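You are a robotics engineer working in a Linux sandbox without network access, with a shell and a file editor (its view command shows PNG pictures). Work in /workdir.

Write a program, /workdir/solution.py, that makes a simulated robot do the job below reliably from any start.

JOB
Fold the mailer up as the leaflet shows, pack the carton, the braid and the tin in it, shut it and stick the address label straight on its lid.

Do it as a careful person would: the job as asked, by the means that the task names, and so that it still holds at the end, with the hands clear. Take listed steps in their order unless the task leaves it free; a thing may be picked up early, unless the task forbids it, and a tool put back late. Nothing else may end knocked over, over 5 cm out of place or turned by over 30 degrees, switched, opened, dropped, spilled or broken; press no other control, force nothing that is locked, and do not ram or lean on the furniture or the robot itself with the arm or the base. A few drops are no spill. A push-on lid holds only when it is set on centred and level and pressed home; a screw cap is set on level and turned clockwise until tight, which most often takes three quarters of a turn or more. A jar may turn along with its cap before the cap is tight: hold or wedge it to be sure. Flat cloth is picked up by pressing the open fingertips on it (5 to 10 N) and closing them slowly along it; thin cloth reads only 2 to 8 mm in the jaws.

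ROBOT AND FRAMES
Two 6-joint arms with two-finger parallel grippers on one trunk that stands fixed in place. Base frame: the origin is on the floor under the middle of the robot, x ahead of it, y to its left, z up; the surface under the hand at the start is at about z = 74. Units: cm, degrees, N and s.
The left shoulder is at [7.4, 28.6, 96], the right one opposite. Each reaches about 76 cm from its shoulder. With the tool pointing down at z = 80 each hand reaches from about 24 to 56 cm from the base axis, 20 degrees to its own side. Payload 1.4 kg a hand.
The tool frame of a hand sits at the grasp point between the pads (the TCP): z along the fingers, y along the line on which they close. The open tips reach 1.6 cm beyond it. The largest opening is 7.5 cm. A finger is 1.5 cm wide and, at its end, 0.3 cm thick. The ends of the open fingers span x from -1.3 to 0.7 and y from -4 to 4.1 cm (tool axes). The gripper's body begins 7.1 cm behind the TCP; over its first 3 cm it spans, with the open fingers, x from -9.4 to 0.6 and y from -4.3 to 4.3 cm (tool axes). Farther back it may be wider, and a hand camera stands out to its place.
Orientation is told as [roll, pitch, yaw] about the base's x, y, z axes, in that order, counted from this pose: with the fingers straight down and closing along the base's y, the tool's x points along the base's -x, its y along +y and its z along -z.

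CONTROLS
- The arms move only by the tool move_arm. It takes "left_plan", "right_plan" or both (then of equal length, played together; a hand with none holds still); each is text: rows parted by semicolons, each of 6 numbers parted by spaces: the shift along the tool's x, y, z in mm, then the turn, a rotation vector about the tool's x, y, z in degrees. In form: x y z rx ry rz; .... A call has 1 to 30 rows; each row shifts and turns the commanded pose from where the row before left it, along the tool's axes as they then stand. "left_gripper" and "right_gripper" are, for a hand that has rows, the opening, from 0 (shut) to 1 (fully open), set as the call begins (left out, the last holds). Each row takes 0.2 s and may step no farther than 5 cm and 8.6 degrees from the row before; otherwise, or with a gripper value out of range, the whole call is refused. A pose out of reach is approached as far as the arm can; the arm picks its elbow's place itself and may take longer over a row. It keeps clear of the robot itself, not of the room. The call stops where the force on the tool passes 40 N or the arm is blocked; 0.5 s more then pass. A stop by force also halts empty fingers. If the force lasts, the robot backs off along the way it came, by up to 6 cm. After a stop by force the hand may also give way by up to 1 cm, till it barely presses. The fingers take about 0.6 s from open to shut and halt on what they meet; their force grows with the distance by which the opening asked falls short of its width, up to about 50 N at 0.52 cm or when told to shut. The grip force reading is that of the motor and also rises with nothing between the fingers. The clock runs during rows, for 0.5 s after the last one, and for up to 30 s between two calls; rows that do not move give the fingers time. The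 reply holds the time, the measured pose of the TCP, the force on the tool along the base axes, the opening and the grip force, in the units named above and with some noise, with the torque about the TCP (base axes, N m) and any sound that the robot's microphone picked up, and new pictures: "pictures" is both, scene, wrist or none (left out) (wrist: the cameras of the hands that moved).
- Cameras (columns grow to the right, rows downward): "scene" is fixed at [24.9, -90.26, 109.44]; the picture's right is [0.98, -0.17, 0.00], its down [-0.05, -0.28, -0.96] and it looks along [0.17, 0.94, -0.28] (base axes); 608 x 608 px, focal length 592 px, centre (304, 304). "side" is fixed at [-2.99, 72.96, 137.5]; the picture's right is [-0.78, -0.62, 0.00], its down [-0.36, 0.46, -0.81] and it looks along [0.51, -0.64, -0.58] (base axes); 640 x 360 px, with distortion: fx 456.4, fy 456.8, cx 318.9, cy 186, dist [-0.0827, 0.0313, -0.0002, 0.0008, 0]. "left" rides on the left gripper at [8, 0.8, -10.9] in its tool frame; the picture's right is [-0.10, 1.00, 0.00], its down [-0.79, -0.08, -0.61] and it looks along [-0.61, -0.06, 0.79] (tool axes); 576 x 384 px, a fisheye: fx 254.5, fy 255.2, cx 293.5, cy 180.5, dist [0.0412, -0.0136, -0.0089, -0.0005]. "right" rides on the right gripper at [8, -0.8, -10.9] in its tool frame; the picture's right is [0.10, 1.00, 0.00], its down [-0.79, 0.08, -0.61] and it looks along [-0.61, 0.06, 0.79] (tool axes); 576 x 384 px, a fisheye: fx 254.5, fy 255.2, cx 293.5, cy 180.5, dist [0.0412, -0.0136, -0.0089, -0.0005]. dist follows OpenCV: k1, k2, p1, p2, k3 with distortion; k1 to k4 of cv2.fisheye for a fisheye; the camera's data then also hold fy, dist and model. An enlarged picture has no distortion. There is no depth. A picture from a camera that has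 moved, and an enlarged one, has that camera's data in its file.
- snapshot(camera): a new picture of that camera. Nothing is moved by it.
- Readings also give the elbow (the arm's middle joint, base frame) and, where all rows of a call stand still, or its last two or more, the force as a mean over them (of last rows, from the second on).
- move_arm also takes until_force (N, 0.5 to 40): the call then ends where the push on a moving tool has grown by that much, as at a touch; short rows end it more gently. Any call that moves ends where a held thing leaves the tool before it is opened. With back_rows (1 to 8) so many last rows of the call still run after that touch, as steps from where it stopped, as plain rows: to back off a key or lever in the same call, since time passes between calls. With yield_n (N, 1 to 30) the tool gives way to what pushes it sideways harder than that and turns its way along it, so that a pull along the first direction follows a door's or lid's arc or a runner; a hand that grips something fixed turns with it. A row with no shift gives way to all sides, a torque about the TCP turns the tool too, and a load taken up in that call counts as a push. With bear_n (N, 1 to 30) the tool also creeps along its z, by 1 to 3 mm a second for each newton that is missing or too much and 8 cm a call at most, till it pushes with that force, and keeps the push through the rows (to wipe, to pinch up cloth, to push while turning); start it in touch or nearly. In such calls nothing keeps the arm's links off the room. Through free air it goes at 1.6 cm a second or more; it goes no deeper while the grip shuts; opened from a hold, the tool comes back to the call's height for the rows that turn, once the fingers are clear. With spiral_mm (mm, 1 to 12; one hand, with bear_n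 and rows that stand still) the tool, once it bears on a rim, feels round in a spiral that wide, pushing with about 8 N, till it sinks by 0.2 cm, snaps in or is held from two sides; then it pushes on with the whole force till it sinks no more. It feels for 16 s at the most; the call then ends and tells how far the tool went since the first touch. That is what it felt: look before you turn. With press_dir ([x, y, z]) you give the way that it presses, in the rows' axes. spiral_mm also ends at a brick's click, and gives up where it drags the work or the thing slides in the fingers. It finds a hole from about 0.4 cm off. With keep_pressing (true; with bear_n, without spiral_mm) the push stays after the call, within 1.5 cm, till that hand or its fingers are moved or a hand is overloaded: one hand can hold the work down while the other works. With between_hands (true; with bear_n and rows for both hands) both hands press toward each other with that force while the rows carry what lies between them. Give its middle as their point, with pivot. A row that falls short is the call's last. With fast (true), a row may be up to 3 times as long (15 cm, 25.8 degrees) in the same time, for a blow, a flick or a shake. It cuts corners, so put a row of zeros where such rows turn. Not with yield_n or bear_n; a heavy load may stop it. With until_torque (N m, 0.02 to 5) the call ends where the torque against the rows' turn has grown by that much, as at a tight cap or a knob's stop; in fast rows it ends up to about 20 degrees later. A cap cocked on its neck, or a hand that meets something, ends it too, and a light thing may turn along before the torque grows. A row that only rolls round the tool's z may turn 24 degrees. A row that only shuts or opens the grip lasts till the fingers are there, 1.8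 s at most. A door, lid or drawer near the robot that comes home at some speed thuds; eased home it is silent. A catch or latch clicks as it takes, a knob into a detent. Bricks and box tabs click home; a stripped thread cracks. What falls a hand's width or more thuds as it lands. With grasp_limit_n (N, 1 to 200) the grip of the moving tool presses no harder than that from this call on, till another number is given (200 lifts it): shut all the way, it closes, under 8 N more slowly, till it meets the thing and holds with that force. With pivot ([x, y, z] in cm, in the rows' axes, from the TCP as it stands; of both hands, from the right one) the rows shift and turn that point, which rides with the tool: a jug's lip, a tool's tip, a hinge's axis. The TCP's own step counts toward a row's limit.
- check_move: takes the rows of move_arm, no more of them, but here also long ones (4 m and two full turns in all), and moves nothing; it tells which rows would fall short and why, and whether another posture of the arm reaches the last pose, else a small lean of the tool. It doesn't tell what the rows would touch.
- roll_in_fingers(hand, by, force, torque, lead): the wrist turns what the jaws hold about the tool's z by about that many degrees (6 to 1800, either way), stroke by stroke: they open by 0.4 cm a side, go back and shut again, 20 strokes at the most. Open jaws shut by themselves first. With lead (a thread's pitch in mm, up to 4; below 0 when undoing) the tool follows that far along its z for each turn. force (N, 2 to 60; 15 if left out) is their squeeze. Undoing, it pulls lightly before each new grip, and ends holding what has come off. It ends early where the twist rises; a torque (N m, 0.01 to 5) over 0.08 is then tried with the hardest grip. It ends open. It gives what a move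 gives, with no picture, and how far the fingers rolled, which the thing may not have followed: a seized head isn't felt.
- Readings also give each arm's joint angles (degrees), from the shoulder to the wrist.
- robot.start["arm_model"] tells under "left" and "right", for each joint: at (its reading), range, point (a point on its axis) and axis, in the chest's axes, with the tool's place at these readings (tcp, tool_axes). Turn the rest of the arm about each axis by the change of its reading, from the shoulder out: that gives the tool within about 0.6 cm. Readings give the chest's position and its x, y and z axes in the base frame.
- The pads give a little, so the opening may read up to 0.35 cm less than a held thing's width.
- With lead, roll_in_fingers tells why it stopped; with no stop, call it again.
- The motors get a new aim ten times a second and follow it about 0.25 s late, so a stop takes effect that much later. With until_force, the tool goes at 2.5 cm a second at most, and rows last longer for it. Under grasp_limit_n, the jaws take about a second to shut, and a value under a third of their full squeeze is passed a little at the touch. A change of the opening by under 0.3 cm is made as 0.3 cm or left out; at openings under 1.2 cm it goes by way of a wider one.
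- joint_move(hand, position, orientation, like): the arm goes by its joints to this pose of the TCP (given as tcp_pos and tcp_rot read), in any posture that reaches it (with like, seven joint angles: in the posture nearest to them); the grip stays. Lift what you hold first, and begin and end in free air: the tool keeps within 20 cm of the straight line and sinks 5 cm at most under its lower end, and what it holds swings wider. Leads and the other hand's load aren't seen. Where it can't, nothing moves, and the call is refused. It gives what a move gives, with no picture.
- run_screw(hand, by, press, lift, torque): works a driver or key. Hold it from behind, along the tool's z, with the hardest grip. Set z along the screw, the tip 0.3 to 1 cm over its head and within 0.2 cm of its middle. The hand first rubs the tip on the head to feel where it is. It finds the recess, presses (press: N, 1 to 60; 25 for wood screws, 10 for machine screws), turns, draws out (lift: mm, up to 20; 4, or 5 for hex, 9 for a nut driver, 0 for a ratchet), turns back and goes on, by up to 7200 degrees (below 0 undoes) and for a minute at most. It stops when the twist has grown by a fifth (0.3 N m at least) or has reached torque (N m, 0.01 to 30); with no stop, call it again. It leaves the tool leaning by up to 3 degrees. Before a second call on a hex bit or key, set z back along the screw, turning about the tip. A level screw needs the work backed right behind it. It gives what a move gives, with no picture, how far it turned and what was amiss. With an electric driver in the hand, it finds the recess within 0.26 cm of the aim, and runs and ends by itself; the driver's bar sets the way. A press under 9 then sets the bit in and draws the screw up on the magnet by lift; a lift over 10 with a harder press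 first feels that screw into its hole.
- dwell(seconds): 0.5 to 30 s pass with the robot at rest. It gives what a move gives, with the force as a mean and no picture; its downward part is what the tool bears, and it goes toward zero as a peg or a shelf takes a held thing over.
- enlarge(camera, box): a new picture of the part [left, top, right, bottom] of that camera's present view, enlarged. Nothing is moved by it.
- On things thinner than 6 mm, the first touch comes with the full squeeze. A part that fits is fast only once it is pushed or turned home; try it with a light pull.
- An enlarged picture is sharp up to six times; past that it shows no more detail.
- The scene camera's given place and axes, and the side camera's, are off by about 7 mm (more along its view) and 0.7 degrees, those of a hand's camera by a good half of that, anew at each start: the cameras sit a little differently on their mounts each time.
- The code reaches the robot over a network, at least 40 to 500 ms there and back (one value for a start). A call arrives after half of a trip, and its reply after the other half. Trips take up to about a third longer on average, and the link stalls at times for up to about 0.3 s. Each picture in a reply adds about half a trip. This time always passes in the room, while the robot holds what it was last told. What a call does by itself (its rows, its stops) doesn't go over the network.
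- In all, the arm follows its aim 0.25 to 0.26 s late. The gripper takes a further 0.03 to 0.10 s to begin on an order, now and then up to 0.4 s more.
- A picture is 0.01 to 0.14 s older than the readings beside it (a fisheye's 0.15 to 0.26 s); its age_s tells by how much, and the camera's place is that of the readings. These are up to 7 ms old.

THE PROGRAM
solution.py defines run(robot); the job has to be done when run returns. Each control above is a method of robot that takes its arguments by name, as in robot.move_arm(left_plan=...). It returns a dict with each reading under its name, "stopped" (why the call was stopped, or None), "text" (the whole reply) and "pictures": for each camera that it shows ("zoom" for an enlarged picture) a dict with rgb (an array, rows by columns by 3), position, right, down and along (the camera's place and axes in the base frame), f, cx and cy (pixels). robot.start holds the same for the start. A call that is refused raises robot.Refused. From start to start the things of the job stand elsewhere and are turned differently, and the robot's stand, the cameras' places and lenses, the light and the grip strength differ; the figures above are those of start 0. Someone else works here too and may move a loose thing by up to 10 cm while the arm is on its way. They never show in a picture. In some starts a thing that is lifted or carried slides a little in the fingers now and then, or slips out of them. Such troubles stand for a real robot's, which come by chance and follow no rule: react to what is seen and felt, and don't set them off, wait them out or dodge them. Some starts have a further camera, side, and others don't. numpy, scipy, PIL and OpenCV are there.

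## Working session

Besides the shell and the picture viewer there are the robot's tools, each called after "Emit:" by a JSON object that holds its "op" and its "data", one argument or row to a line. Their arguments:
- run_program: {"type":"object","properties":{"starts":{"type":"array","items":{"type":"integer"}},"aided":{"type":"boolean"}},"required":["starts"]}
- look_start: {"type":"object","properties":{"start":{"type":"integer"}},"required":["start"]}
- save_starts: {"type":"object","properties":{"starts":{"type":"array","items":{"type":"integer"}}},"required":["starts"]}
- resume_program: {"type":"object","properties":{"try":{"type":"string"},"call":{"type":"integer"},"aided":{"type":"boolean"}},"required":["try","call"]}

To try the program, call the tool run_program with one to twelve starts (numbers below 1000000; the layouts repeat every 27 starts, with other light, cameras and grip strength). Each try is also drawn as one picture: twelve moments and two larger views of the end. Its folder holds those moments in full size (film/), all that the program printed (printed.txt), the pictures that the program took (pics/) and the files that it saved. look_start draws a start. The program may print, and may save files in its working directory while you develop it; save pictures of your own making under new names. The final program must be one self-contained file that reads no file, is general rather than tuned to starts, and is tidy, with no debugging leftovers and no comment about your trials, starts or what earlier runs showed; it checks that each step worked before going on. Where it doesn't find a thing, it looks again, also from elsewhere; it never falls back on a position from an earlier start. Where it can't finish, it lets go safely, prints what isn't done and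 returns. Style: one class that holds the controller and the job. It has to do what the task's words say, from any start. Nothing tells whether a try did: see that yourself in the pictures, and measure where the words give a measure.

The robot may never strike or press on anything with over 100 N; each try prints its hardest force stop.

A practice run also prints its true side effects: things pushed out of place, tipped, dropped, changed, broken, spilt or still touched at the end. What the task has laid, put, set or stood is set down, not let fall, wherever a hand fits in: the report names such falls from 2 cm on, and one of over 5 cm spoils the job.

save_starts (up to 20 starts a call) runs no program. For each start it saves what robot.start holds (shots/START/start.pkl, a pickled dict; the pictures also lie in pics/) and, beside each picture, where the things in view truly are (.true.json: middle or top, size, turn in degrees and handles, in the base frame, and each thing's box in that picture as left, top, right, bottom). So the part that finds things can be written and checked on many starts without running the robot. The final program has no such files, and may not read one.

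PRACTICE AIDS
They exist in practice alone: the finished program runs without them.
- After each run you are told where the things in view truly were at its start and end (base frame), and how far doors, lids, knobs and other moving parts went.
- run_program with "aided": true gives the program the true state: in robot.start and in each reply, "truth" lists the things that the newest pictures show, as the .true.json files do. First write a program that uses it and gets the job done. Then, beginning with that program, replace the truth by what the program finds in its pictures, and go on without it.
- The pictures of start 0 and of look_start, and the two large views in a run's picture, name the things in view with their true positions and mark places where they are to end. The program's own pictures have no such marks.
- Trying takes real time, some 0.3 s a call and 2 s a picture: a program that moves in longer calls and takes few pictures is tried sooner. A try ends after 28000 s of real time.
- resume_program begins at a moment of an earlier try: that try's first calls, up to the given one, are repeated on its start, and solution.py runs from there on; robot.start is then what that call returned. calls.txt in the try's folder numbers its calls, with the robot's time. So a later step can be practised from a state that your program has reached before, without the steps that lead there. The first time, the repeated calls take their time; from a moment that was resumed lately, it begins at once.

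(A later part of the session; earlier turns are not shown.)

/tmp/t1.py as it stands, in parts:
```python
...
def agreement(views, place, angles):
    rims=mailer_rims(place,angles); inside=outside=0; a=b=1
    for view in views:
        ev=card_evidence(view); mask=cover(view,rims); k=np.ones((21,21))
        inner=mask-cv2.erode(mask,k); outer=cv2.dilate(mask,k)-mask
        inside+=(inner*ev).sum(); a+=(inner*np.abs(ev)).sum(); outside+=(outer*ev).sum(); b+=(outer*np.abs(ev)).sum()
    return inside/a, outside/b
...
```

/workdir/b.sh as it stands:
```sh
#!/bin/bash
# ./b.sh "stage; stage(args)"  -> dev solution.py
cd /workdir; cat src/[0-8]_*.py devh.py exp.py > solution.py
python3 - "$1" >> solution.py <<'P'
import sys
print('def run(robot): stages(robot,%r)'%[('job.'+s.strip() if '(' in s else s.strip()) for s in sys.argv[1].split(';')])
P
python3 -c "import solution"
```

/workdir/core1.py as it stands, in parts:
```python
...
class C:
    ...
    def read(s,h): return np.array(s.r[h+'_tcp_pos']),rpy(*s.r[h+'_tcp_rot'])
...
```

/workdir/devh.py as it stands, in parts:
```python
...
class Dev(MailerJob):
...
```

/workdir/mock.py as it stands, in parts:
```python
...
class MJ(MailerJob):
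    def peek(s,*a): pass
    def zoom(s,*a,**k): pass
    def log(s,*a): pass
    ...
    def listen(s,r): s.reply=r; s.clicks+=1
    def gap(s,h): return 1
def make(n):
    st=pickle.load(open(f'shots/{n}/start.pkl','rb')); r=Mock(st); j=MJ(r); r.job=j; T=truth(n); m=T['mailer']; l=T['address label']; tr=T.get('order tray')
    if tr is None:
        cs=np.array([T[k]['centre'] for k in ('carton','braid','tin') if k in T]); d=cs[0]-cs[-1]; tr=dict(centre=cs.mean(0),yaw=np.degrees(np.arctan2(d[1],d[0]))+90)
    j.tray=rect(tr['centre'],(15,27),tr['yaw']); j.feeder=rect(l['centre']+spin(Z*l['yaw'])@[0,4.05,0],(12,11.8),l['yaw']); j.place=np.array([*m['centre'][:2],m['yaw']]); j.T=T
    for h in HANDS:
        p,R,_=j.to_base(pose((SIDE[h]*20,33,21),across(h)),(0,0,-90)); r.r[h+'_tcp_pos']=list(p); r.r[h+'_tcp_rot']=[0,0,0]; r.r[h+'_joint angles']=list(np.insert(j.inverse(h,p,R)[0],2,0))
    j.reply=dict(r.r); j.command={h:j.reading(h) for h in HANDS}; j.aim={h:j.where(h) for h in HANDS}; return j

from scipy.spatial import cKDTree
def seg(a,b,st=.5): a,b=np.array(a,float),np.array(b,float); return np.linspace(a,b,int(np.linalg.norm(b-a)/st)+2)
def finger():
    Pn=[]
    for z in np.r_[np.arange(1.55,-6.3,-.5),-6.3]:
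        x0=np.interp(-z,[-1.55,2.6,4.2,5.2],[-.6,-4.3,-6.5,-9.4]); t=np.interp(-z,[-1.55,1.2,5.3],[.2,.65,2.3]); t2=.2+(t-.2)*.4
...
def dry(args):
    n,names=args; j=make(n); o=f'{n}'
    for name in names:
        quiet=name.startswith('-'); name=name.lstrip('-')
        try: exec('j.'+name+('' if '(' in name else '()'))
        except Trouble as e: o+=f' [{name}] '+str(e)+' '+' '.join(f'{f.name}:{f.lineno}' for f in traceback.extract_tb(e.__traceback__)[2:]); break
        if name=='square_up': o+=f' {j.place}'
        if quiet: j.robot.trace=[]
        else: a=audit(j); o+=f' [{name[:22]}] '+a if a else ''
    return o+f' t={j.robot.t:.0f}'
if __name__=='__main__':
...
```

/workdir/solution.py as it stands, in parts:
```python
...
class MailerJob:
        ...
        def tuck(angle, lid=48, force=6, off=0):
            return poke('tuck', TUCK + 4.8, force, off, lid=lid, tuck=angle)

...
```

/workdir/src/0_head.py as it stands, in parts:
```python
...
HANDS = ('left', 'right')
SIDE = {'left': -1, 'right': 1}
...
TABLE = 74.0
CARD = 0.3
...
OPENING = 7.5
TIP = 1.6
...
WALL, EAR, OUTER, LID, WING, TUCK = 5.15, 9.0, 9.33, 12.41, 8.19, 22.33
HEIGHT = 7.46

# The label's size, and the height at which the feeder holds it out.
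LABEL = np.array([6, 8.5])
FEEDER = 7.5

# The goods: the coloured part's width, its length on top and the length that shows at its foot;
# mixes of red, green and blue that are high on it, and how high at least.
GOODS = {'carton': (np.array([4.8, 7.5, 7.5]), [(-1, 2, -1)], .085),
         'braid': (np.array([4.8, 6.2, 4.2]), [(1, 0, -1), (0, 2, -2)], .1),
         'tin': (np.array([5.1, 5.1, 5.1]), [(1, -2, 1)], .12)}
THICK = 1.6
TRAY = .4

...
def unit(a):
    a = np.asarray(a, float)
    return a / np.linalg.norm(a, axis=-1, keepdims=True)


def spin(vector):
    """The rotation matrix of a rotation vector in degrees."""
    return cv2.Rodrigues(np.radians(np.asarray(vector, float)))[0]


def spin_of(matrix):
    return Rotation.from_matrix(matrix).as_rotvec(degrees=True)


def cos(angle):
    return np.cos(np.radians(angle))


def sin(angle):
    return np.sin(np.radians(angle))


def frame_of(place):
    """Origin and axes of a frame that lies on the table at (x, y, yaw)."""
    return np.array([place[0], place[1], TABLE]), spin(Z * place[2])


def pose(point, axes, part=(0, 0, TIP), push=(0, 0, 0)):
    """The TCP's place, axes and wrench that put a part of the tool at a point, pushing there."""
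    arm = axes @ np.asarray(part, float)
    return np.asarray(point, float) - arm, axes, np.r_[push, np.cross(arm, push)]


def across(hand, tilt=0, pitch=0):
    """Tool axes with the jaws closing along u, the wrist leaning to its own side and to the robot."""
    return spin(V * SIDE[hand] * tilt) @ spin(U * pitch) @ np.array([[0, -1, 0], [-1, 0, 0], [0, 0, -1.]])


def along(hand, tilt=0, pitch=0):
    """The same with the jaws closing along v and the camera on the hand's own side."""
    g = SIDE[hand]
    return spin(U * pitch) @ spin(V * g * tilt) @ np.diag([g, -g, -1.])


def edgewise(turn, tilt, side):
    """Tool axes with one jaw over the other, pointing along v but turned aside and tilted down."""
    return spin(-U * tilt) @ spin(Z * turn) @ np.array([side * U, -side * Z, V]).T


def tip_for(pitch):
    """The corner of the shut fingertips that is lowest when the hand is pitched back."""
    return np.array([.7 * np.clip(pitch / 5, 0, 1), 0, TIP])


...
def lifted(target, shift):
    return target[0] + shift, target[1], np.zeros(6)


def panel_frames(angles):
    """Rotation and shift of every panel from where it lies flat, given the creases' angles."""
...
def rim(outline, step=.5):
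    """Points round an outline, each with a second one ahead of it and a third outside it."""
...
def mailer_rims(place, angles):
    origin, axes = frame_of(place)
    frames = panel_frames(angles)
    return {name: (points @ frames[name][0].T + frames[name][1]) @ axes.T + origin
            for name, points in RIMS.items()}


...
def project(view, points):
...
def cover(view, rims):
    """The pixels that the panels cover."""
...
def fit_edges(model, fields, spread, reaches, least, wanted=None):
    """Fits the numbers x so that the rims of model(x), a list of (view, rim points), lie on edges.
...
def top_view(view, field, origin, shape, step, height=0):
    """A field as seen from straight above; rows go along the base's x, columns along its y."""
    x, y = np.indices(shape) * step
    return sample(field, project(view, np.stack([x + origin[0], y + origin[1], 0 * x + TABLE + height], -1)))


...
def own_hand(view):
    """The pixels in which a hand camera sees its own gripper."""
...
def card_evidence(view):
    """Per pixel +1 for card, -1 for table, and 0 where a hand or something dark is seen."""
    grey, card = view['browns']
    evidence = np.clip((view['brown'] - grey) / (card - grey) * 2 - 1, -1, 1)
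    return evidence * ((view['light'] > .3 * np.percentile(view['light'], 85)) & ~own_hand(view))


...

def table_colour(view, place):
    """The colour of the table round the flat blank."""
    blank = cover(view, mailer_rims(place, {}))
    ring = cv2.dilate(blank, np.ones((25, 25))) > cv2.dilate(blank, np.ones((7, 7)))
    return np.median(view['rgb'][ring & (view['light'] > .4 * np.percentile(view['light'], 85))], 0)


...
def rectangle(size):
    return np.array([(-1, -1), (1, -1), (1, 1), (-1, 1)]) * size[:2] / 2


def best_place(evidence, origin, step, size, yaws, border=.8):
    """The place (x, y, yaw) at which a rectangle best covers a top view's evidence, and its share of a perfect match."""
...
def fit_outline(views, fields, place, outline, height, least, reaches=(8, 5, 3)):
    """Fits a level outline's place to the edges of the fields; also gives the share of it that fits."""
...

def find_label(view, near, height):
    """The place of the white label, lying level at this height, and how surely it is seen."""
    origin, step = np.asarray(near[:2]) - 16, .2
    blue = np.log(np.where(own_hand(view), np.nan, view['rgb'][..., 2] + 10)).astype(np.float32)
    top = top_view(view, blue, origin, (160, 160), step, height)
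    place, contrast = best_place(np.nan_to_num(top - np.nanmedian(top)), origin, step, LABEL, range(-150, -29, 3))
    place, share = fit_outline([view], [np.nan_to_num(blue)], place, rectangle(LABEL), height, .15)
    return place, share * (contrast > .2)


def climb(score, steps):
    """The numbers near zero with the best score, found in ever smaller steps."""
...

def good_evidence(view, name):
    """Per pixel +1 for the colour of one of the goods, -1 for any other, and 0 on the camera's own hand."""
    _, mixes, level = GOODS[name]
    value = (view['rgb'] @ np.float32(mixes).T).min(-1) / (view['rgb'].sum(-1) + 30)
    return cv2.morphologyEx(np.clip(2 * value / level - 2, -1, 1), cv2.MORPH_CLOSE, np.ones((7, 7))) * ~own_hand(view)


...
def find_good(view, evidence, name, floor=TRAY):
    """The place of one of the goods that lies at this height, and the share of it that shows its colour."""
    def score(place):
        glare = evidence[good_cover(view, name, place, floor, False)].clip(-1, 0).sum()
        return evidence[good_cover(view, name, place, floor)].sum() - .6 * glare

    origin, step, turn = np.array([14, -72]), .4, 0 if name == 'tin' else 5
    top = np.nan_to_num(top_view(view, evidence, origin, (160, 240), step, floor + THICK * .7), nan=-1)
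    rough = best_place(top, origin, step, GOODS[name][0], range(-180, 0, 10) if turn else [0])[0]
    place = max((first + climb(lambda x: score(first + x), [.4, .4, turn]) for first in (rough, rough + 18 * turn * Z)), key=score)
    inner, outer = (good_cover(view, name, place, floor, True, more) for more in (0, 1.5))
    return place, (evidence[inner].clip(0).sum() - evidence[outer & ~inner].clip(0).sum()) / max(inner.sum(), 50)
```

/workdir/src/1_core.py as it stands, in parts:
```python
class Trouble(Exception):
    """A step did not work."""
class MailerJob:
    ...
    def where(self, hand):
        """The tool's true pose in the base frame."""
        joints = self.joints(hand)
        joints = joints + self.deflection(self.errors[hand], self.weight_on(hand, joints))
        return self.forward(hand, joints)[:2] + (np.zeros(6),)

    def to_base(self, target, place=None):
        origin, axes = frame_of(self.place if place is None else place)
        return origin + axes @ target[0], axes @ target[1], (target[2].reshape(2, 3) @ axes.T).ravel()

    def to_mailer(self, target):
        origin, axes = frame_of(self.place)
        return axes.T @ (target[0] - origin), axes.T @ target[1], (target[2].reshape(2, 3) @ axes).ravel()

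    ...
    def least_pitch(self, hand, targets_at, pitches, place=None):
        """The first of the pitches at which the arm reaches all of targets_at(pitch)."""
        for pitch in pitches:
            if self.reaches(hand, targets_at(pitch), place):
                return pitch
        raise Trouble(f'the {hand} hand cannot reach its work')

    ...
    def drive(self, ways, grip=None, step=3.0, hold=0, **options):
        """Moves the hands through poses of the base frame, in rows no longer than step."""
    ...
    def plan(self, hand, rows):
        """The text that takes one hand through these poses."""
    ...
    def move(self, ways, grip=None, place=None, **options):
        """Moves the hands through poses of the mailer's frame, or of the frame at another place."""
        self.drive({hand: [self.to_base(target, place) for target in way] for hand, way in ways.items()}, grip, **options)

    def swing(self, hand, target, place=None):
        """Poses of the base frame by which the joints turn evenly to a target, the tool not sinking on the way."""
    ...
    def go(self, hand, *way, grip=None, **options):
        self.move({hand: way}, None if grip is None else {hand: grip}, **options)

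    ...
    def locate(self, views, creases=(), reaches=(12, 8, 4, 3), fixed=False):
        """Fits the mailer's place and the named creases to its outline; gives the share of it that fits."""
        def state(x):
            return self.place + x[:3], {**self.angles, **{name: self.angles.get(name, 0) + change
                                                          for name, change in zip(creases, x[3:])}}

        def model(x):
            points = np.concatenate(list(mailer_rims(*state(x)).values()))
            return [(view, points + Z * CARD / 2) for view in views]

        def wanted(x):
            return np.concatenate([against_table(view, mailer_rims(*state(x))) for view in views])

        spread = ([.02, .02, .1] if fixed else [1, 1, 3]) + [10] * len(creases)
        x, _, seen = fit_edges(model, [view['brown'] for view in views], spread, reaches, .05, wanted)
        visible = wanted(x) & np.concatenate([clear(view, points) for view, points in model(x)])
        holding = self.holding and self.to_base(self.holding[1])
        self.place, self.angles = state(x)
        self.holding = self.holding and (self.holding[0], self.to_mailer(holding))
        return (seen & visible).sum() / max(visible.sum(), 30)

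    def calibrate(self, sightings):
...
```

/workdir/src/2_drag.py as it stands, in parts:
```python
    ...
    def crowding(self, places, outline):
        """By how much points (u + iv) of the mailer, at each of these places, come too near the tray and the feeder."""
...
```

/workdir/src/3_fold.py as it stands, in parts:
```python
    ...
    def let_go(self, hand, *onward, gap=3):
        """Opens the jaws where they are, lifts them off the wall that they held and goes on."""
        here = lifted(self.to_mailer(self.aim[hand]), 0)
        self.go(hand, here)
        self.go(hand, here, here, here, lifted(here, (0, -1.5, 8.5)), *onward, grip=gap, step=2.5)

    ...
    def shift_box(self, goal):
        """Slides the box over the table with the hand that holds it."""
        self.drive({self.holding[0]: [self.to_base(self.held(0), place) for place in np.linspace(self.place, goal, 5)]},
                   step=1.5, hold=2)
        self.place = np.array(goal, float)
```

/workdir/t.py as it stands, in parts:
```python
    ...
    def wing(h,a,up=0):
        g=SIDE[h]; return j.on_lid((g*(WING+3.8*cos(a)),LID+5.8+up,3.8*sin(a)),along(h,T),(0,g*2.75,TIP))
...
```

View /workdir/v/m.png

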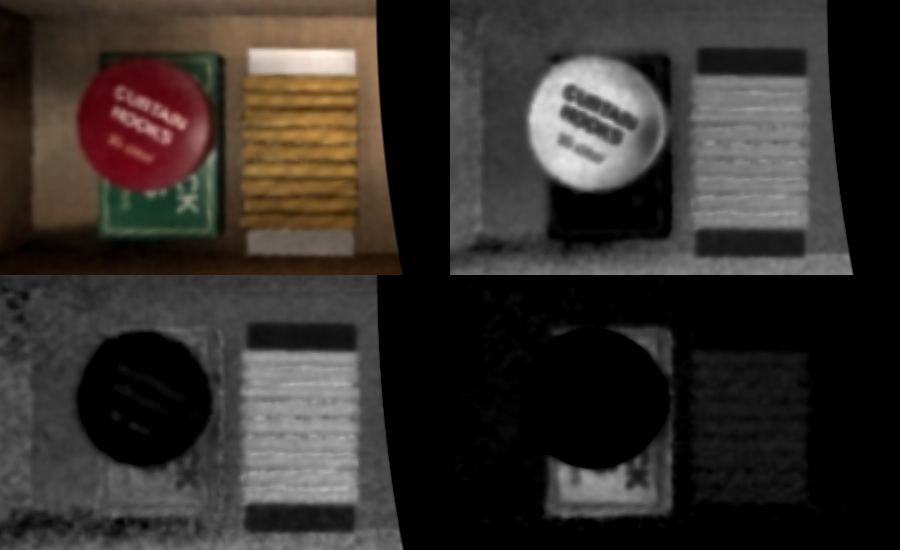

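```bash
cd /workdir; python3 - <<'E'
import re
p='src/0_head.py'; s=open(p).read()
s=s.replace('''# The goods: the coloured part's width, its length on top and the length that shows at its foot;
# mixes of red, green and blue that are high on it, and how high at least.
GOODS = {'carton': (np.array([4.8, 7.5, 7.5]), [(-1, 2, -1)], .085),
         'braid': (np.array([4.8, 6.2, 4.2]), [(1, 0, -1), (0, 2, -2)], .1),
         'tin': (np.array([5.1, 5.1, 5.1]), [(1, -2, 1)], .12)}
''','''# The goods: the coloured part's width, its length on top and the length that shows at its foot;
# mixes of red, green and blue that are high on it, and how high at least.
GOODS = {'carton': (np.array([4.8, 7.5, 7.5]), [(-1, 2, -1)], .085),
         'braid': (np.array([4.8, 6.2, 4.2]), [(1, 0, -1), (0, 2, -2)], .1),
         'tin': (np.array([5.1, 5.1, 5.1]), [(1, -2, 1)], .12)}
LENGTH = {'carton': 7.5, 'braid': 8.5, 'tin': 5.1}
''')
s=s.replace('''def table_colour(view, place):''','''def agreement(views, evidence, place, angles):
    """How well the mailer's outline parts card from table in the pictures: 1 is a perfect match."""
    rims, band, sums = mailer_rims(place, angles), np.ones((21, 21)), np.zeros((2, 2))
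    for view, seen in zip(views, evidence):
        mask = cover(view, rims)
        for total, zone in zip(sums, (mask - cv2.erode(mask, band), cv2.dilate(mask, band) - mask)):
            total += (zone * seen).sum(), (zone * np.abs(seen)).sum()
    return (sums[:, 0] / (sums[:, 1] + 50)) @ [.5, -.5]


def likeliest_place(views, evidence, place, angles):
    """The place within a hand's breadth of this one at which the mailer best covers the card that is seen."""
    def score(place):
        rims = mailer_rims(place, angles)
        return sum((cover(view, rims) * seen).sum() for view, seen in zip(views, evidence))

    rough = max((place + (3 * i - 12, 3 * j - 12, 0) for i, j in np.ndindex(9, 9)), key=score)
    return rough + climb(lambda x: score(rough + x), [1.5, 1.5, 6])


def table_colour(view, place):''')
s=s.replace('''def find_label(view, near, height):
    """The place of the white label, lying level at this height, and how surely it is seen."""
    origin, step = np.asarray(near[:2]) - 16, .2
    blue = np.log(np.where(own_hand(view), np.nan, view['rgb'][..., 2] + 10)).astype(np.float32)
    top = top_view(view, blue, origin, (160, 160), step, height)
    place, contrast = best_place(np.nan_to_num(top - np.nanmedian(top)), origin, step, LABEL, range(-150, -29, 3))
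    place, share = fit_outline([view], [np.nan_to_num(blue)], place, rectangle(LABEL), height, .15)
    return place, share * (contrast > .2)
''','''def whiteness(view):
    return np.log(np.where(own_hand(view), np.nan, view['rgb'][..., 2] + 10)).astype(np.float32)


def find_label(view, near, height, reach=16):
    """The place of the white label, lying level at this height, and how surely it is seen."""
    origin, step, white = np.asarray(near[:2]) - reach, .2, whiteness(view)
    top = top_view(view, white, origin, (10 * reach, 10 * reach), step, height)
    place, contrast = best_place(np.nan_to_num(top - np.nanmedian(top)), origin, step, LABEL, range(-150, -29, 3))
    place, share = fit_outline([view], [np.nan_to_num(white)], place, rectangle(LABEL), height, .15)
    return place, share * (contrast > .2)


def find_held_label(view, tip, axes):
    """How far the label that hangs from a fingertip has slid aside, slid out and turned, and how surely it is seen."""
    points = rim(rectangle(LABEL) + (0, LABEL[1] / 2 - LABEL_GRIP), .3)
    points = points[points[:, 0, 1] > 1.5]

    def model(x):
        return [(view, tip + (points @ spin(Z * x[2]).T + x[[0, 1, 3]]) @ (axes @ spin(U * x[4])).T)]

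    x, _, seen = fit_edges(model, [np.nan_to_num(whiteness(view))], [.8, .8, 8, .3, 5], (16, 12, 8, 5, 3), .15)
    return x[:3], seen.mean()
''')
s=s.replace('''# The label's size, and the height at which the feeder holds it out.
LABEL = np.array([6, 8.5])
''','''# The label's size, how far from its end it is pinched, and the height at which the feeder holds it out.
LABEL = np.array([6, 8.5])
LABEL_GRIP = 1.3
''')
s=s.replace('''def good_evidence(view, name):
    """Per pixel +1 for the colour of one of the goods, -1 for any other, and 0 on the camera's own hand."""
    _, mixes, level = GOODS[name]
    value = (view['rgb'] @ np.float32(mixes).T).min(-1) / (view['rgb'].sum(-1) + 30)
''','''def good_evidence(view, name, card=None):
    """Per pixel +1 for the colour of one of the goods, -1 for any other, and 0 on the camera's own hand.

    `card` marks pixels that mostly show card, if that is what the thing lies on.
    """
    _, mixes, level = GOODS[name]
    value = (view['rgb'] @ np.float32(mixes).T).min(-1) / (view['rgb'].sum(-1) + 30)
    if card is not None:
        value -= .75 * max(0, np.median(value[card]))
''')
s=s.replace("origin, step, turn = np.array([14, -72]), .4, 0 if name == 'tin' else 5\n    top = np.nan_to_num(top_view(view, evidence, origin, (160, 240), step, floor + THICK * .7), nan=-1)",
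 "origin, step, turn = np.array([14, -72]), .4, 0 if name == 'tin' else 5\n    top = np.nan_to_num(top_view(view, evidence, origin, (160, 260), step, floor + THICK * .7), nan=-1)")
open(p,'w').write(s)

p='src/1_core.py'; s=open(p).read()
s=s.replace('''        holding = self.holding and self.to_base(self.holding[1])
        self.place, self.angles = state(x)
        self.holding = self.holding and (self.holding[0], self.to_mailer(holding))
        return (seen & visible).sum() / max(visible.sum(), 30)
''','''        self.believe(*state(x))
        return (seen & visible).sum() / max(visible.sum(), 30)

    def believe(self, place, angles):
        """Takes the mailer to be at this place, without moving the hand that holds it."""
        holding = self.holding and self.to_base(self.holding[1])
        self.place, self.angles = place, angles
        self.holding = self.holding and (self.holding[0], self.to_mailer(holding))

    def find_mailer(self, hands=HANDS, creases=()):
        """Looks where the mailer is, searching more widely if it is not about where it was left; gives the views."""
        views, before = [self.view(hand) for hand in hands], (self.place, self.angles)
        evidence = [card_evidence(view) for view in views]
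        for enough in (.75, .6):
            self.locate(views, creases, (20, 12, 8, 4, 3))
            self.log('== agree %.2f' % agreement(views, evidence, self.place, self.angles))
            if agreement(views, evidence, self.place, self.angles) > enough:
                return views
            self.believe(likeliest_place(views, evidence, *before), before[1])
        raise Trouble('the mailer does not look as it should')
''')
open(p,'w').write(s)
E
cat > src/4_pack.py <<'E'

    # ------------------------------------------------------------ packing

    def roomy_place(self, outline, leeway_at, enough):
        """The place near the present one that keeps an outline clear and leaves the arms enough leeway, and its cost."""
        places = np.stack(np.meshgrid(np.arange(36, 47, 1.5), np.arange(-10, 13, 2), np.arange(-112, -79, 4)), -1).reshape(-1, 3)
        places = np.r_[[self.place], places]
        costs = 2 * self.crowding(places, outline) + np.abs(places - self.place) @ [.03, .03, .015] + .3
        costs[0] -= .3
        best = np.inf, None
        for k in np.argsort(costs)[:150]:
            if costs[k] < best[0]:
                best = min(best, (costs[k] + max(0, enough - leeway_at(places[k])), k))
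        return places[best[1]], best[0]

    def set_box_aside(self):
        """Slides the finished box to where both hands have room to pack and shut it, and lets go of it."""
        self.angles.update(back=89.5, front=89, lid=0)
        poses = self.lid_poses()
        room = [u + 1j * v for u in range(-13, 18, 2) for v in range(-6, 7, 2)]
        self.go('left', pose((-15, -3, 16), across('left', 0, 12)), grip=OPENING)
        self.shift_box(self.roomy_place(room, lambda place: min(self.leeway(hand, poses[hand], place) for hand in HANDS), 4)[0])
        self.move({'left': [pose((-18, -4, 16), across('left', 0, 12))]})
        self.let_go('right', pose((13, -3, 16), across('right', 0, 12)))
        self.holding = None
        self.find_mailer(HANDS, ['lid'])

    def sight_good(self, name):
        """Where the right camera sees one of the goods outside the box, if it does."""
        view = self.view('right')
        mailer = cv2.dilate(cover(view, mailer_rims(self.place, self.angles)), np.ones((15, 15)))
        place, share = find_good(view, good_evidence(view, name) * (1 - mailer), name)
        self.log('== good', name, place, round(share, 2))
        return place if share > .25 else None

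    def search_good(self, name):
        """Looks over the tray and round it until one of the goods is seen; gives its place."""
        middle, shoulder = self.tray.mean(0), self.arms['right']['points'][0, :2]
        beside = self.to_base(pose((19, -3, 0), np.eye(3)))[0][:2]
        for spot in [*(middle + [(-3, 0), (7, 3), (8, -9), (-6, -9)]), beside]:
            out = unit(spot - shoulder)
            place = np.r_[shoulder + out * np.clip((spot - shoulder) @ out, 28, 48), np.degrees(np.arctan2(*out[::-1])) - 90]

            def at(pitch):
                return pose(19 * Z, across('right', 0, pitch))

            pitch = self.least_pitch('right', lambda p: [at(p)], range(0, 46, 5), place)
            self.drive({'right': self.swing('right', at(pitch), place)}, {'right': OPENING}, step=4)
            place = self.sight_good(name)
            if place is not None:
                return place
        return None

    @staticmethod
    def on_good(u, v, z):
        """The pose that holds one of the goods with its underside's middle at a point."""
        return pose((u, v - .2, z + .7), across('right', 0, 34))

    def holds_good(self, name):
        return abs(self.gap('right') - GOODS[name][0][0]) < .7

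    def pick_good(self, name, place):
        """Closes in on one of the goods, looking again on the way, and lifts it; tells whether that worked."""
        def ease(place):
            turn = self.aim['right'][1].T @ self.to_base(self.on_good(0, 0, 0), place)[1]
            return min(6, self.leeway('right', [self.on_good(0, 0, z) for z in (0, 7)], place)) - .01 * np.linalg.norm(spin_of(turn))

        for look, up in enumerate((7, 3.2, 3.2, 3.2, 3.2)):
            place = max((place + turn * Z for turn in range(0, 360, 20 if name == 'tin' else 180)), key=ease)
            self.drive({'right': self.swing('right', self.on_good(0, 0, TRAY + up), place)}, {'right': GOODS[name][0][0] + 1.8})
            seen = self.sight_good(name)
            if seen is None:
                return False
            change = np.r_[seen[:2] - place[:2], 0 if name == 'tin' else (seen[2] - place[2] + 90) % 180 - 90]
            place = place + change
            if look and (np.abs(change) < [1, 1, 10]).all():
                break
        else:
            return False
        self.go('right', self.on_good(0, 0, TRAY + 2), self.on_good(0, 0, TRAY), place=place, step=.7, hold=1)
        self.go('right', self.on_good(0, 0, TRAY), place=place, grip=0, hold=9, grasp_limit_n=7)
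        if not self.holds_good(name):
            self.go('right', *[self.on_good(0, 0, TRAY)] * 3, self.on_good(0, 0, TRAY + 7), place=place, grip=OPENING)
            return False
        self.carrying = name
        self.go('right', self.on_good(0, 0, TRAY + 3), place=place, step=1)
        return self.holds_good(name)

    def set_good_down(self, name, u, floor):
        """Carries one of the goods over the side wall and sets it down toward the back, clear of the tuck."""
        self.drive({'right': self.swing('right', self.on_good(20, -3, 9))})
        self.find_mailer()
        if not self.holds_good(name):
            raise Trouble(f'the {name} slipped out of the fingers')
        self.go('right', self.on_good(12, -2, 9.5), self.on_good(u, -1, 9.5), self.on_good(u, .1, 8.5))
        self.go('right', self.on_good(u, .1, floor + 6), self.on_good(u, .1, floor + 2), step=1.2)
        self.go('right', self.on_good(u, .9, floor + .9), self.on_good(u, .9, floor + .1), step=.5, hold=1)
        self.carrying = None
        self.go('right', *[self.on_good(u, .9, floor + .1)] * 3, self.on_good(u, .7, floor + 2), self.on_good(u, .1, 8),
                grip=GOODS[name][0][0] + .8, step=2)

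    def lies_in_box(self, name, floor):
        """Looks into the box from above; tells whether one of the goods lies there."""
        self.go('right', pose((8, -4, 15), across('right', 0, 15)), pose((-.5, -1.5, 15), along('right')), grip=OPENING)
        view, (origin, axes) = self.view('right'), frame_of(self.place)
        corners = origin + np.c_[rectangle(np.array([17, 10])), [floor + THICK] * 4] @ axes.T
        inside = cv2.fillPoly(np.zeros(view['light'].shape, np.uint8), [np.int32(project(view, corners))], 1) > 0
        place, share = find_good(view, np.where(inside, good_evidence(view, name, inside), -1), name, floor)
        self.log('== inside', name, (place[:2] - origin[:2]) @ axes[:2, :2], place[2] - self.place[2], round(share, 2))
        self.go('right', pose((15, -4, 16), across('right', 0, 12)))
        return share > .25

    def pack_good(self, name, u, floor):
        """Takes one of the goods from the tray and sets it down in the box."""
        for _ in range(5):
            place = self.search_good(name)
            try:
                if place is not None and not self.pick_good(name, place):
                    continue
                if place is not None:
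                    self.set_good_down(name, u, floor)
            except Trouble:
                self.log('== trouble')
                if self.carrying and self.holds_good(name):
                    raise
                self.carrying = None
                self.drive({'right': [lifted(self.aim['right'], Z * max(0, TABLE + 11 - self.aim['right'][0][2]))]})
            if self.lies_in_box(name, floor):
                return
        raise Trouble(f'the {name} could not be packed')

    def pack(self):
        self.pack_good('carton', -2.9, CARD)
        self.pack_good('braid', 3.1, CARD)
        self.pack_good('tin', -2.9, CARD + THICK)
E
cat > src/5_lid.py <<'E'

    # ------------------------------------------------------------ shutting the lid

    def on_lid(self, point, axes, part=(0, 0, TIP), push=(0, 0, 0), **angles):
        """A pose that rides on the lid: the point as on the flat blank, the axes as for the upright lid."""
        turn, shift = panel_frames({**self.angles, **angles})['lid']
        return pose(shift + turn @ point, turn @ spin(-90 * U) @ axes, part, push)

    def pinch_lid(self, hand, out=0, up=0, push=(0, 0, 0), **angles):
        """The pose in which the jaws straddle the lid's side, over its wing."""
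        return self.on_lid((SIDE[hand] * (5.5 + out), LID + 6.2 + up, 0), along(hand, 68), push=push, **angles)

    def by_wing(self, hand, angle, out=0, up=0, gap=5.5):
        """The pose with the front fingertip on a wing that stands at this angle."""
        g = SIDE[hand]
        return self.on_lid((g * (WING + 3.8 * cos(angle) + out), LID + 5.8 + up, 3.8 * sin(angle)), along(hand, 68),
                           (0, g * gap / 2, TIP))

    def poke(self, name, v, force=0, off=0, **angles):
        """The pose with the right hand's shut fingertips on the outside of the lid or the tuck."""
        turn, shift = panel_frames({**self.angles, **angles})[name]
        return pose(shift + turn @ (1, v, -CARD / 2 - off), along('right', 35, 15), tip_for(35), force * turn[:, 2])

    def on_tuck(self, angle, lid=48, force=6, off=0):
        return self.poke('tuck', TUCK + 4.8, force, off, lid=lid, tuck=angle)

    def on_top(self, lid, force=0, off=0):
        return self.poke('lid', TUCK - 1.5, force, off, lid=lid)

    def lid_poses(self):
        """The poses of each hand that are hardest to reach in shutting the lid."""
        poses = {hand: [self.by_wing(hand, -25, 0, 4.3), self.by_wing(hand, -25), self.pinch_lid(hand)] for hand in HANDS}
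        poses['left'] += [self.pinch_lid('left', out, lid=60) for out in (0, 5)]
        poses['right'] += [self.on_tuck(0, off=3), self.on_tuck(70), self.on_tuck(115, 60), self.on_good(-3, 0, 9)]
        return poses

    def take_by_lid(self):
        """The left hand comes down over the lid's side and pinches it."""
        self.go('left', lifted(self.pinch_lid('left', 4.5, 4.5), -7 * V), self.pinch_lid('left', 4, 4.5), grip=5)
        self.go('left', self.pinch_lid('left', 2, 1.5), self.pinch_lid('left', .6), step=2)
        self.go('left', self.pinch_lid('left', .6), grip=0, hold=4, grasp_limit_n=200)
        if self.gap('left') < .08:
            raise Trouble('the lid was missed')
        self.go('left', self.pinch_lid('left', .6, 0, -4 * Z))

    def crease_wing(self, hand):
        """Sweeps a wing inward and pinches it flat on the lid."""
        for _ in range(3):
            self.go(hand, self.by_wing(hand, -25, 0, 4.3), self.by_wing(hand, -25), grip=5.5, step=2)
            self.go(hand, *[self.by_wing(hand, a) for a in range(-25, 136, 16)], step=1)
            self.go(hand, self.pinch_lid(hand), grip=0, hold=4, step=.5, grasp_limit_n=200)
            self.peek(hand)
            if self.gap(hand) > .37:
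                return
            self.go(hand, *[self.pinch_lid(hand)] * 3, self.pinch_lid(hand, 2, 1.5), self.pinch_lid(hand, 4, 4.5), grip=5.5)
        raise Trouble(f'the {hand} wing would not fold')

    def crease_wings(self):
        """Creases both wings so that they spring back about square to the lid; the left hand keeps hold of it."""
        self.find_mailer(HANDS, ['lid'])
        self.take_by_lid()
        self.go('right', lifted(self.by_wing('right', 0, 0, 4.5), -7 * V), grip=5.5)
        self.crease_wing('right')
        self.go('left', self.pinch_lid('left', .6))
        self.go('left', *[self.pinch_lid('left', .6)] * 3, self.pinch_lid('left', 2, 1.5), self.pinch_lid('left', 4.5, 4.5), grip=4)
        self.crease_wing('left')
        self.go('right', self.pinch_lid('right'), *[self.by_wing('right', a) for a in range(135, 74, -15)],
                self.by_wing('right', 75, 3), grip=5.5, step=1.5)
        self.angles.update({'left wing': 172, 'right wing': 102})

    def shut_lid(self):
        """Brings the lid down, folds the tuck in behind the front wall and presses the lid home."""
        def holder(lid, *push):
            return self.pinch_lid('left', 0, 0, push, lid=lid)

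        self.move({'left': [holder(a, 0, 0, -4) for a in range(0, 49, 8)],
                   'right': [lifted(self.on_tuck(0, force=0), (13, 0, 3))]}, {'right': 0}, step=1.5)
        for _ in range(3):
            self.go('right', self.on_tuck(0, force=0, off=3), self.on_tuck(0, force=0, off=.5), step=2)
            way = [self.on_tuck(a) for a in [*range(10, 61, 10), *range(70, 116, 9)]]
            self.move({'right': way, 'left': [holder(48, 0, -.7 * target[2][1], -4) for target in way]}, step=1, hold=1)
            self.move({'right': [self.on_tuck(115, a) for a in (54, 60)], 'left': [holder(a, 0, -4, -4) for a in (54, 60)]},
                      step=.7, hold=1)
            self.move({'right': [self.on_tuck(110, 60, 0, 1), lifted(self.on_tuck(100, 60, 0, 1), 6 * Z),
                                 pose((5, -6, 16), along('right', 20, 10))], 'left': [holder(60, 0, 0, -4)]})
            self.zoom((0, 0, 8))
            self.angles['lid'] = 60
            views = [self.view('right')]
            self.angles['tuck'] = likeliest(views, self.place, self.angles, 'tuck', [0, 20, 40, 60, 110])
            self.log('== tuck', self.angles['tuck'])
            if self.angles['tuck'] > 90:
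                break
            self.go('left', holder(54, 0, 0, -4), holder(48, 0, 0, -4), step=1)
        else:
            raise Trouble('the tuck would not go in')
        self.go('right', self.on_top(60, 0, 2))
        self.go('right', self.on_top(60), self.on_top(62, 3), step=.7)
        self.go('left', holder(60, 0, 0, 0), holder(60, 0, 0, 0), self.pinch_lid('left', 5, lid=60), grip=2.2, step=1)
        self.go('left', lifted(self.pinch_lid('left', 6, lid=60), 5 * Z), pose((-14, -3, 17), along('left', 25)))
        self.angles.update({'tuck': 88, 'left wing': 100, 'right wing': 100})
        for force in (12, 17, 22):
            self.go('right', *[self.on_top(a, 3) for a in range(66, 91, 6)], self.on_top(91, force), step=.5, hold=3)
            self.go('right', self.on_top(90), self.on_top(60, 0, 2), pose((12, -3, 17), along('right', 15)), grip=OPENING)
            self.angles['lid'] = 91
            views = self.find_mailer()
            self.log('== lid', likeliest(views, self.place, self.angles, 'lid', range(55, 92, 4)))
            if likeliest(views, self.place, self.angles, 'lid', range(55, 92, 4)) > 85:
                return
            self.go('right', self.on_top(60, 0, 2), grip=0)
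        raise Trouble('the lid would not stay shut')
E
cat > src/6_label.py <<'E'

    # ------------------------------------------------------------ the label

    def spot_label(self):
        """Looks at the feeder until the label is seen from straight in front of it; gives its place."""
        place, sure = np.r_[self.feeder.mean(0) - (4, 0), -90], False
        for up in (9, 5, 5, 12, 5, 5):
            def at(pitch):
                return pose((0, -3.2, FEEDER + up), across('left', 0, pitch))

            pitch = self.least_pitch('left', lambda p: [at(p)], range(0, 46, 5), place)
            self.drive({'left': self.swing('left', at(pitch), place)}, {'left': OPENING}, step=4)
            seen, share = find_label(self.view('left'), place, FEEDER)
            self.log('== label', seen, share)
            if share > .6:
                if sure and (np.abs(seen - place) < [1.5, 1.5, 6]).all():
                    return seen
                place = seen
            sure = share > .6
        raise Trouble('the label was not found')

    @staticmethod
    def picking(turn, tilt, side):
        """Poses in the label's frame: before its free end, round it, pinching it, and peeling it off."""
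        axes, low = edgewise(turn, tilt, side), np.array([0, -2.4, FEEDER + .1])
        back, tip = -unit(axes[:, 2] * [1, 1, 0]), np.array([0, -1.45 - 1.5 * cos(tilt), FEEDER + 1.5 * sin(tilt)])
        return [pose(point, axes) for point in (low + 4 * back + 5 * Z, low + 3.5 * back, low, tip, tip + 2 * Z, tip + 8 * Z)]

    @staticmethod
    def laying(turn, side, u=LABEL_AT, v=0):
        """Poses that set the label's far end on the lid, lower the rest and then back out from under it."""
        return [pose((u, v + along_v, HEIGHT + CARD / 2 + up), edgewise(turn, 40, side))
                for along_v, up in ((-.6, 7.5), (-.6, 5.1), (-1.8, 3.3), (-2.3, 1.1), (-5, 1.3), (-6, 8))]

    def plan_label(self, label):
        """The way of holding the label and the place for the box that leave the left arm most room."""
        room, plans = [u + 1j * v for u in range(-14, 15, 2) for v in range(-6, 7, 2)], []
        for side in (-1, 1):
            grips = [(self.leeway('left', self.picking(turn, tilt, side)[1::2], label) - abs(turn) / 40, turn, tilt)
                     for turn in (0, 15, -15, -30) for tilt in (45, 38, 30)]
            for turn in (0, 15, -15, -30):
                leeway, _, tilt = max((grip for grip in grips if grip[1] == turn), key=lambda grip: min(grip[0], 2.5))
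                plans.append((max(0, 2.5 - leeway) + abs(turn) / 200 + side / 2, turn, tilt, side))
        best = np.inf,
        for cost, turn, tilt, side in sorted(plans):
            if cost < best[0]:
                poses = [self.laying(turn, side)[k] for k in (0, 4, 5)]
                place, more = self.roomy_place(room, lambda place: self.leeway('left', poses, place), 2.5)
                best = min(best, (cost + more, turn, tilt, side, place), key=lambda plan: plan[0])
        self.log('== plan', best)
        return best[1:]

    def turn_box(self, goal):
        """Slides the shut box to a place between a fingertip of each hand."""
        def at(hand, out, up=0, force=0):
            g = SIDE[hand]
            return pose((g * (OUTER + .35 + out), 0, 3 + up), across(hand, 25, 10), push=-g * force * U)

        self.move({hand: [at(hand, 5, 11), at(hand, 3, 3), at(hand, 1)] for hand in HANDS}, {hand: 0 for hand in HANDS})
        self.move({hand: [at(hand, 0), at(hand, 0, 0, 6)] for hand in HANDS}, step=.4, hold=1)
        self.drive({hand: [self.to_base(at(hand, 0, 0, 6), place) for place in np.linspace(self.place, goal, 5)]
                    for hand in HANDS}, step=1, hold=1)
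        self.place = goal
        self.move({hand: [at(hand, 0), at(hand, 1.5), at(hand, 3, 3), at(hand, 5, 11), pose((SIDE[hand] * 12, -2, 17), across(hand, 10, 5))]
                   for hand in HANDS})

    def pick_label(self, label, turn, tilt, side):
        """Pinches the label's free end and peels it off the feeder."""
        above, before, around, pinch, *peeling = self.picking(turn, tilt, side)
        self.drive({'left': self.swing('left', above, label)}, {'left': 3})
        self.go('left', before, place=label, step=2)
        self.go('left', around, place=label, step=.7, hold=1)
        self.go('left', pinch, place=label, grip=0, hold=5, step=.4, grasp_limit_n=20)
        self.go('left', peeling[0], place=label, step=.5)
        self.go('left', peeling[1], place=label, step=1)

    def dab(self, u, v, up=0, force=0):
        """The pose with the right hand's shut fingertips on the label."""
        return pose((u, v, HEIGHT + CARD / 2 + up), along('right', 40, -8), tip_for(30), -force * Z)

    def lay_label(self, turn, side):
        """Lays the held label on the lid from its far end on, and smooths it down; tells whether it was in the hand."""
        above = self.laying(turn, side)[0]
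        self.go('right', pose((10, 4, 16), along('right', 12)), grip=OPENING)
        self.drive({'left': self.swing('left', lifted(above, (-14, -2, 2))) + [self.to_base(above)]}, hold=1)
        tcp, tool, _ = self.where('left')
        (aside, out, askew), share = find_held_label(self.view('right'), tcp + TIP * tool[:, 2], frame_of(self.place)[1] @ spin(-47 * U))
        self.log('== held', np.array([aside, out, askew, share]))
        if share < .4:
            return False
        above, *lowering, out, away = self.laying(turn - askew, side, LABEL_AT - aside, -.7 * out)
        self.move({'left': [above], 'right': [pose((13, 3, 12), along('right', 40))]}, {'right': 0}, hold=1)
        self.go('left', *lowering, step=.5)
        self.go('right', self.dab(LABEL_AT, 2.8, 3), self.dab(LABEL_AT, 2.8, 1))
        self.go('right', self.dab(LABEL_AT, 2.8), self.dab(LABEL_AT, 2.8, 0, 4), step=.4, hold=2)
        self.go('left', lowering[-1], grip=1, hold=3)
        self.go('left', out, step=.4)
        self.go('left', away, lifted(away, (-15, 0, 2)), step=2)
        way = [self.dab(LABEL_AT, 2.8), self.dab(LABEL_AT, 2.8, .8)]
        for k, v in enumerate(np.linspace(3.6, -3.6, 10)):
            u = LABEL_AT + 1.5 * (-1) ** k
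            way += [self.dab(u, v, *push) for push in ((.8, 0), (0, 0), (0, 5), (0, 5), (0, 5), (0, 0), (.8, 0))]
        self.go('right', *way, step=.8)
        return True

    def stick_label(self):
        """Takes the label from the feeder and sticks it on the lid."""
        for _ in range(3):
            self.go('right', pose((11, -2, 17), across('right', 10, 5)), grip=OPENING)
            self.go('left', pose((-15, -3, 18), across('left', 0, 12)))
            label = self.spot_label()
            turn, tilt, side, goal = self.plan_label(label)
            if np.abs(goal - self.place).max() > .1:
                self.drive({'left': self.swing('left', pose((-15, -3, 18), across('left', 0, 12)))})
                self.turn_box(goal)
                self.go('right', pose((11, -2, 17), across('right', 10, 5)), grip=OPENING)
                label = self.spot_label()
            self.pick_label(label, turn, tilt, side)
            self.find_mailer(['right'])
            if self.lay_label(turn, side):
                break
        else:
            raise Trouble('the label could not be picked up')
        self.go('right', self.dab(LABEL_AT, 0, 6), pose((-3, -1, 17), along('right')), grip=OPENING)
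        place, share = find_label(self.view('right'), self.place, HEIGHT + CARD / 2, 12)
        self.log('== stuck', place, share)
        self.go('right', pose((14, -3, 18), along('right')))
        if share < .5 or abs(place[2] - self.place[2]) > 8:
            raise Trouble('the label is not seen straight on the lid')
E
sed -i 's/^LABEL_GRIP = 1.3/LABEL_GRIP = 1.3\nLABEL_AT = 2.6/' src/0_head.py
: > exp.py; cat > exp.py <<'E'
def zoomb(self, P, half=8, cam='scene'):
    pl=self.place; self.place=np.zeros(3); self.zoom(P,half,cam); self.place=pl
Dev.zoomb=zoomb
E
python3 - <<'E'
p='/workdir/mock.py'; s=open(p).read()
s=s.replace("    def gap(s,h): return 1\n","""    def gap(s,h): return 1
    def find_mailer(s,*a): pass
    def sight_good(s,name): t=s.T[name]; return np.r_[t['centre'][:2],t['yaw']+90 if name!='tin' else 0]
    def holds_good(s,name): return True
    def lies_in_box(s,name,floor):
        s.go('right', pose((8, -4, 15), across('right', 0, 15)), pose((-.5, -1.5, 15), along('right')), grip=OPENING); s.go('right', pose((15, -4, 16), across('right', 0, 12))); return True
    def view(s,h): return s
    def roomy_place(s,*a):
        t=time.time(); r=super().roomy_place(*a); s.note=getattr(s,'note','')+f' <{r[0]} {r[1]:.1f} {time.time()-t:.0f}s>'; return r
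    def plan_label(s,l):
        n=s.note; t=time.time(); r=super().plan_label(l); s.note=n+f' L{r[:3]}{r[3] if (r[3]!=s.place).any() else ""} {time.time()-t:.0f}s'; return r
def likeliest(views,place,angles,name,c): return c[-1]
def find_label(j,near,height,reach=16): l=j.T['address label']; return (np.r_[l['centre'][:2],l['yaw']] if reach==16 else j.place),1
def find_held_label(*a): return np.zeros(3),1
""")
s=s.replace("    return o+f' t={j.robot.t:.0f}'","    return o+getattr(j,'note','')+f' t={j.robot.t:.0f}'")
open(p,'w').write(s)
E
echo "$(cat stages0.txt); set_box_aside; pack; crease_wings; shut_lid; stick_label" > stages1.txt
export OMP_NUM_THREADS=1 OPENBLAS_NUM_THREADS=1; ./b.sh "$(cat stages1.txt)"; Q=$(sed -e 's/look_around; //; s/; /; -/g; s/^/-/' stages0.txt); time python3 mock.py "$Q; set_box_aside; pack; crease_wings; shut_lid; stick_label" "[2,3]"
```

```text
2 [ 37.  10. -90.] [pack] a pose is out of the right hand's reach pack:1355 pack_good:1350 lies_in_box:40 go:724 move:711 drive:678 plan:697 command_for:652 <[ 42.   2. -92.] 0.6 0s> t=338
3 [ 37.   1. -90.] [pack] tray:0.0(rf1@3) beam:0.4(rcam@19) hands:-0.9(f2-motor@34) [stick_label] a pose is out of the right hand's reach stick_label:1591 go:724 move:711 drive:678 plan:697 command_for:652 <[  37.5   -2.  -100. ] 0.5 1s> L(-15, 45, 1)[  39.   -2. -108.] 3s t=543
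real	0m12.249s
user	0m15.766s
sys	0m0.291s
```

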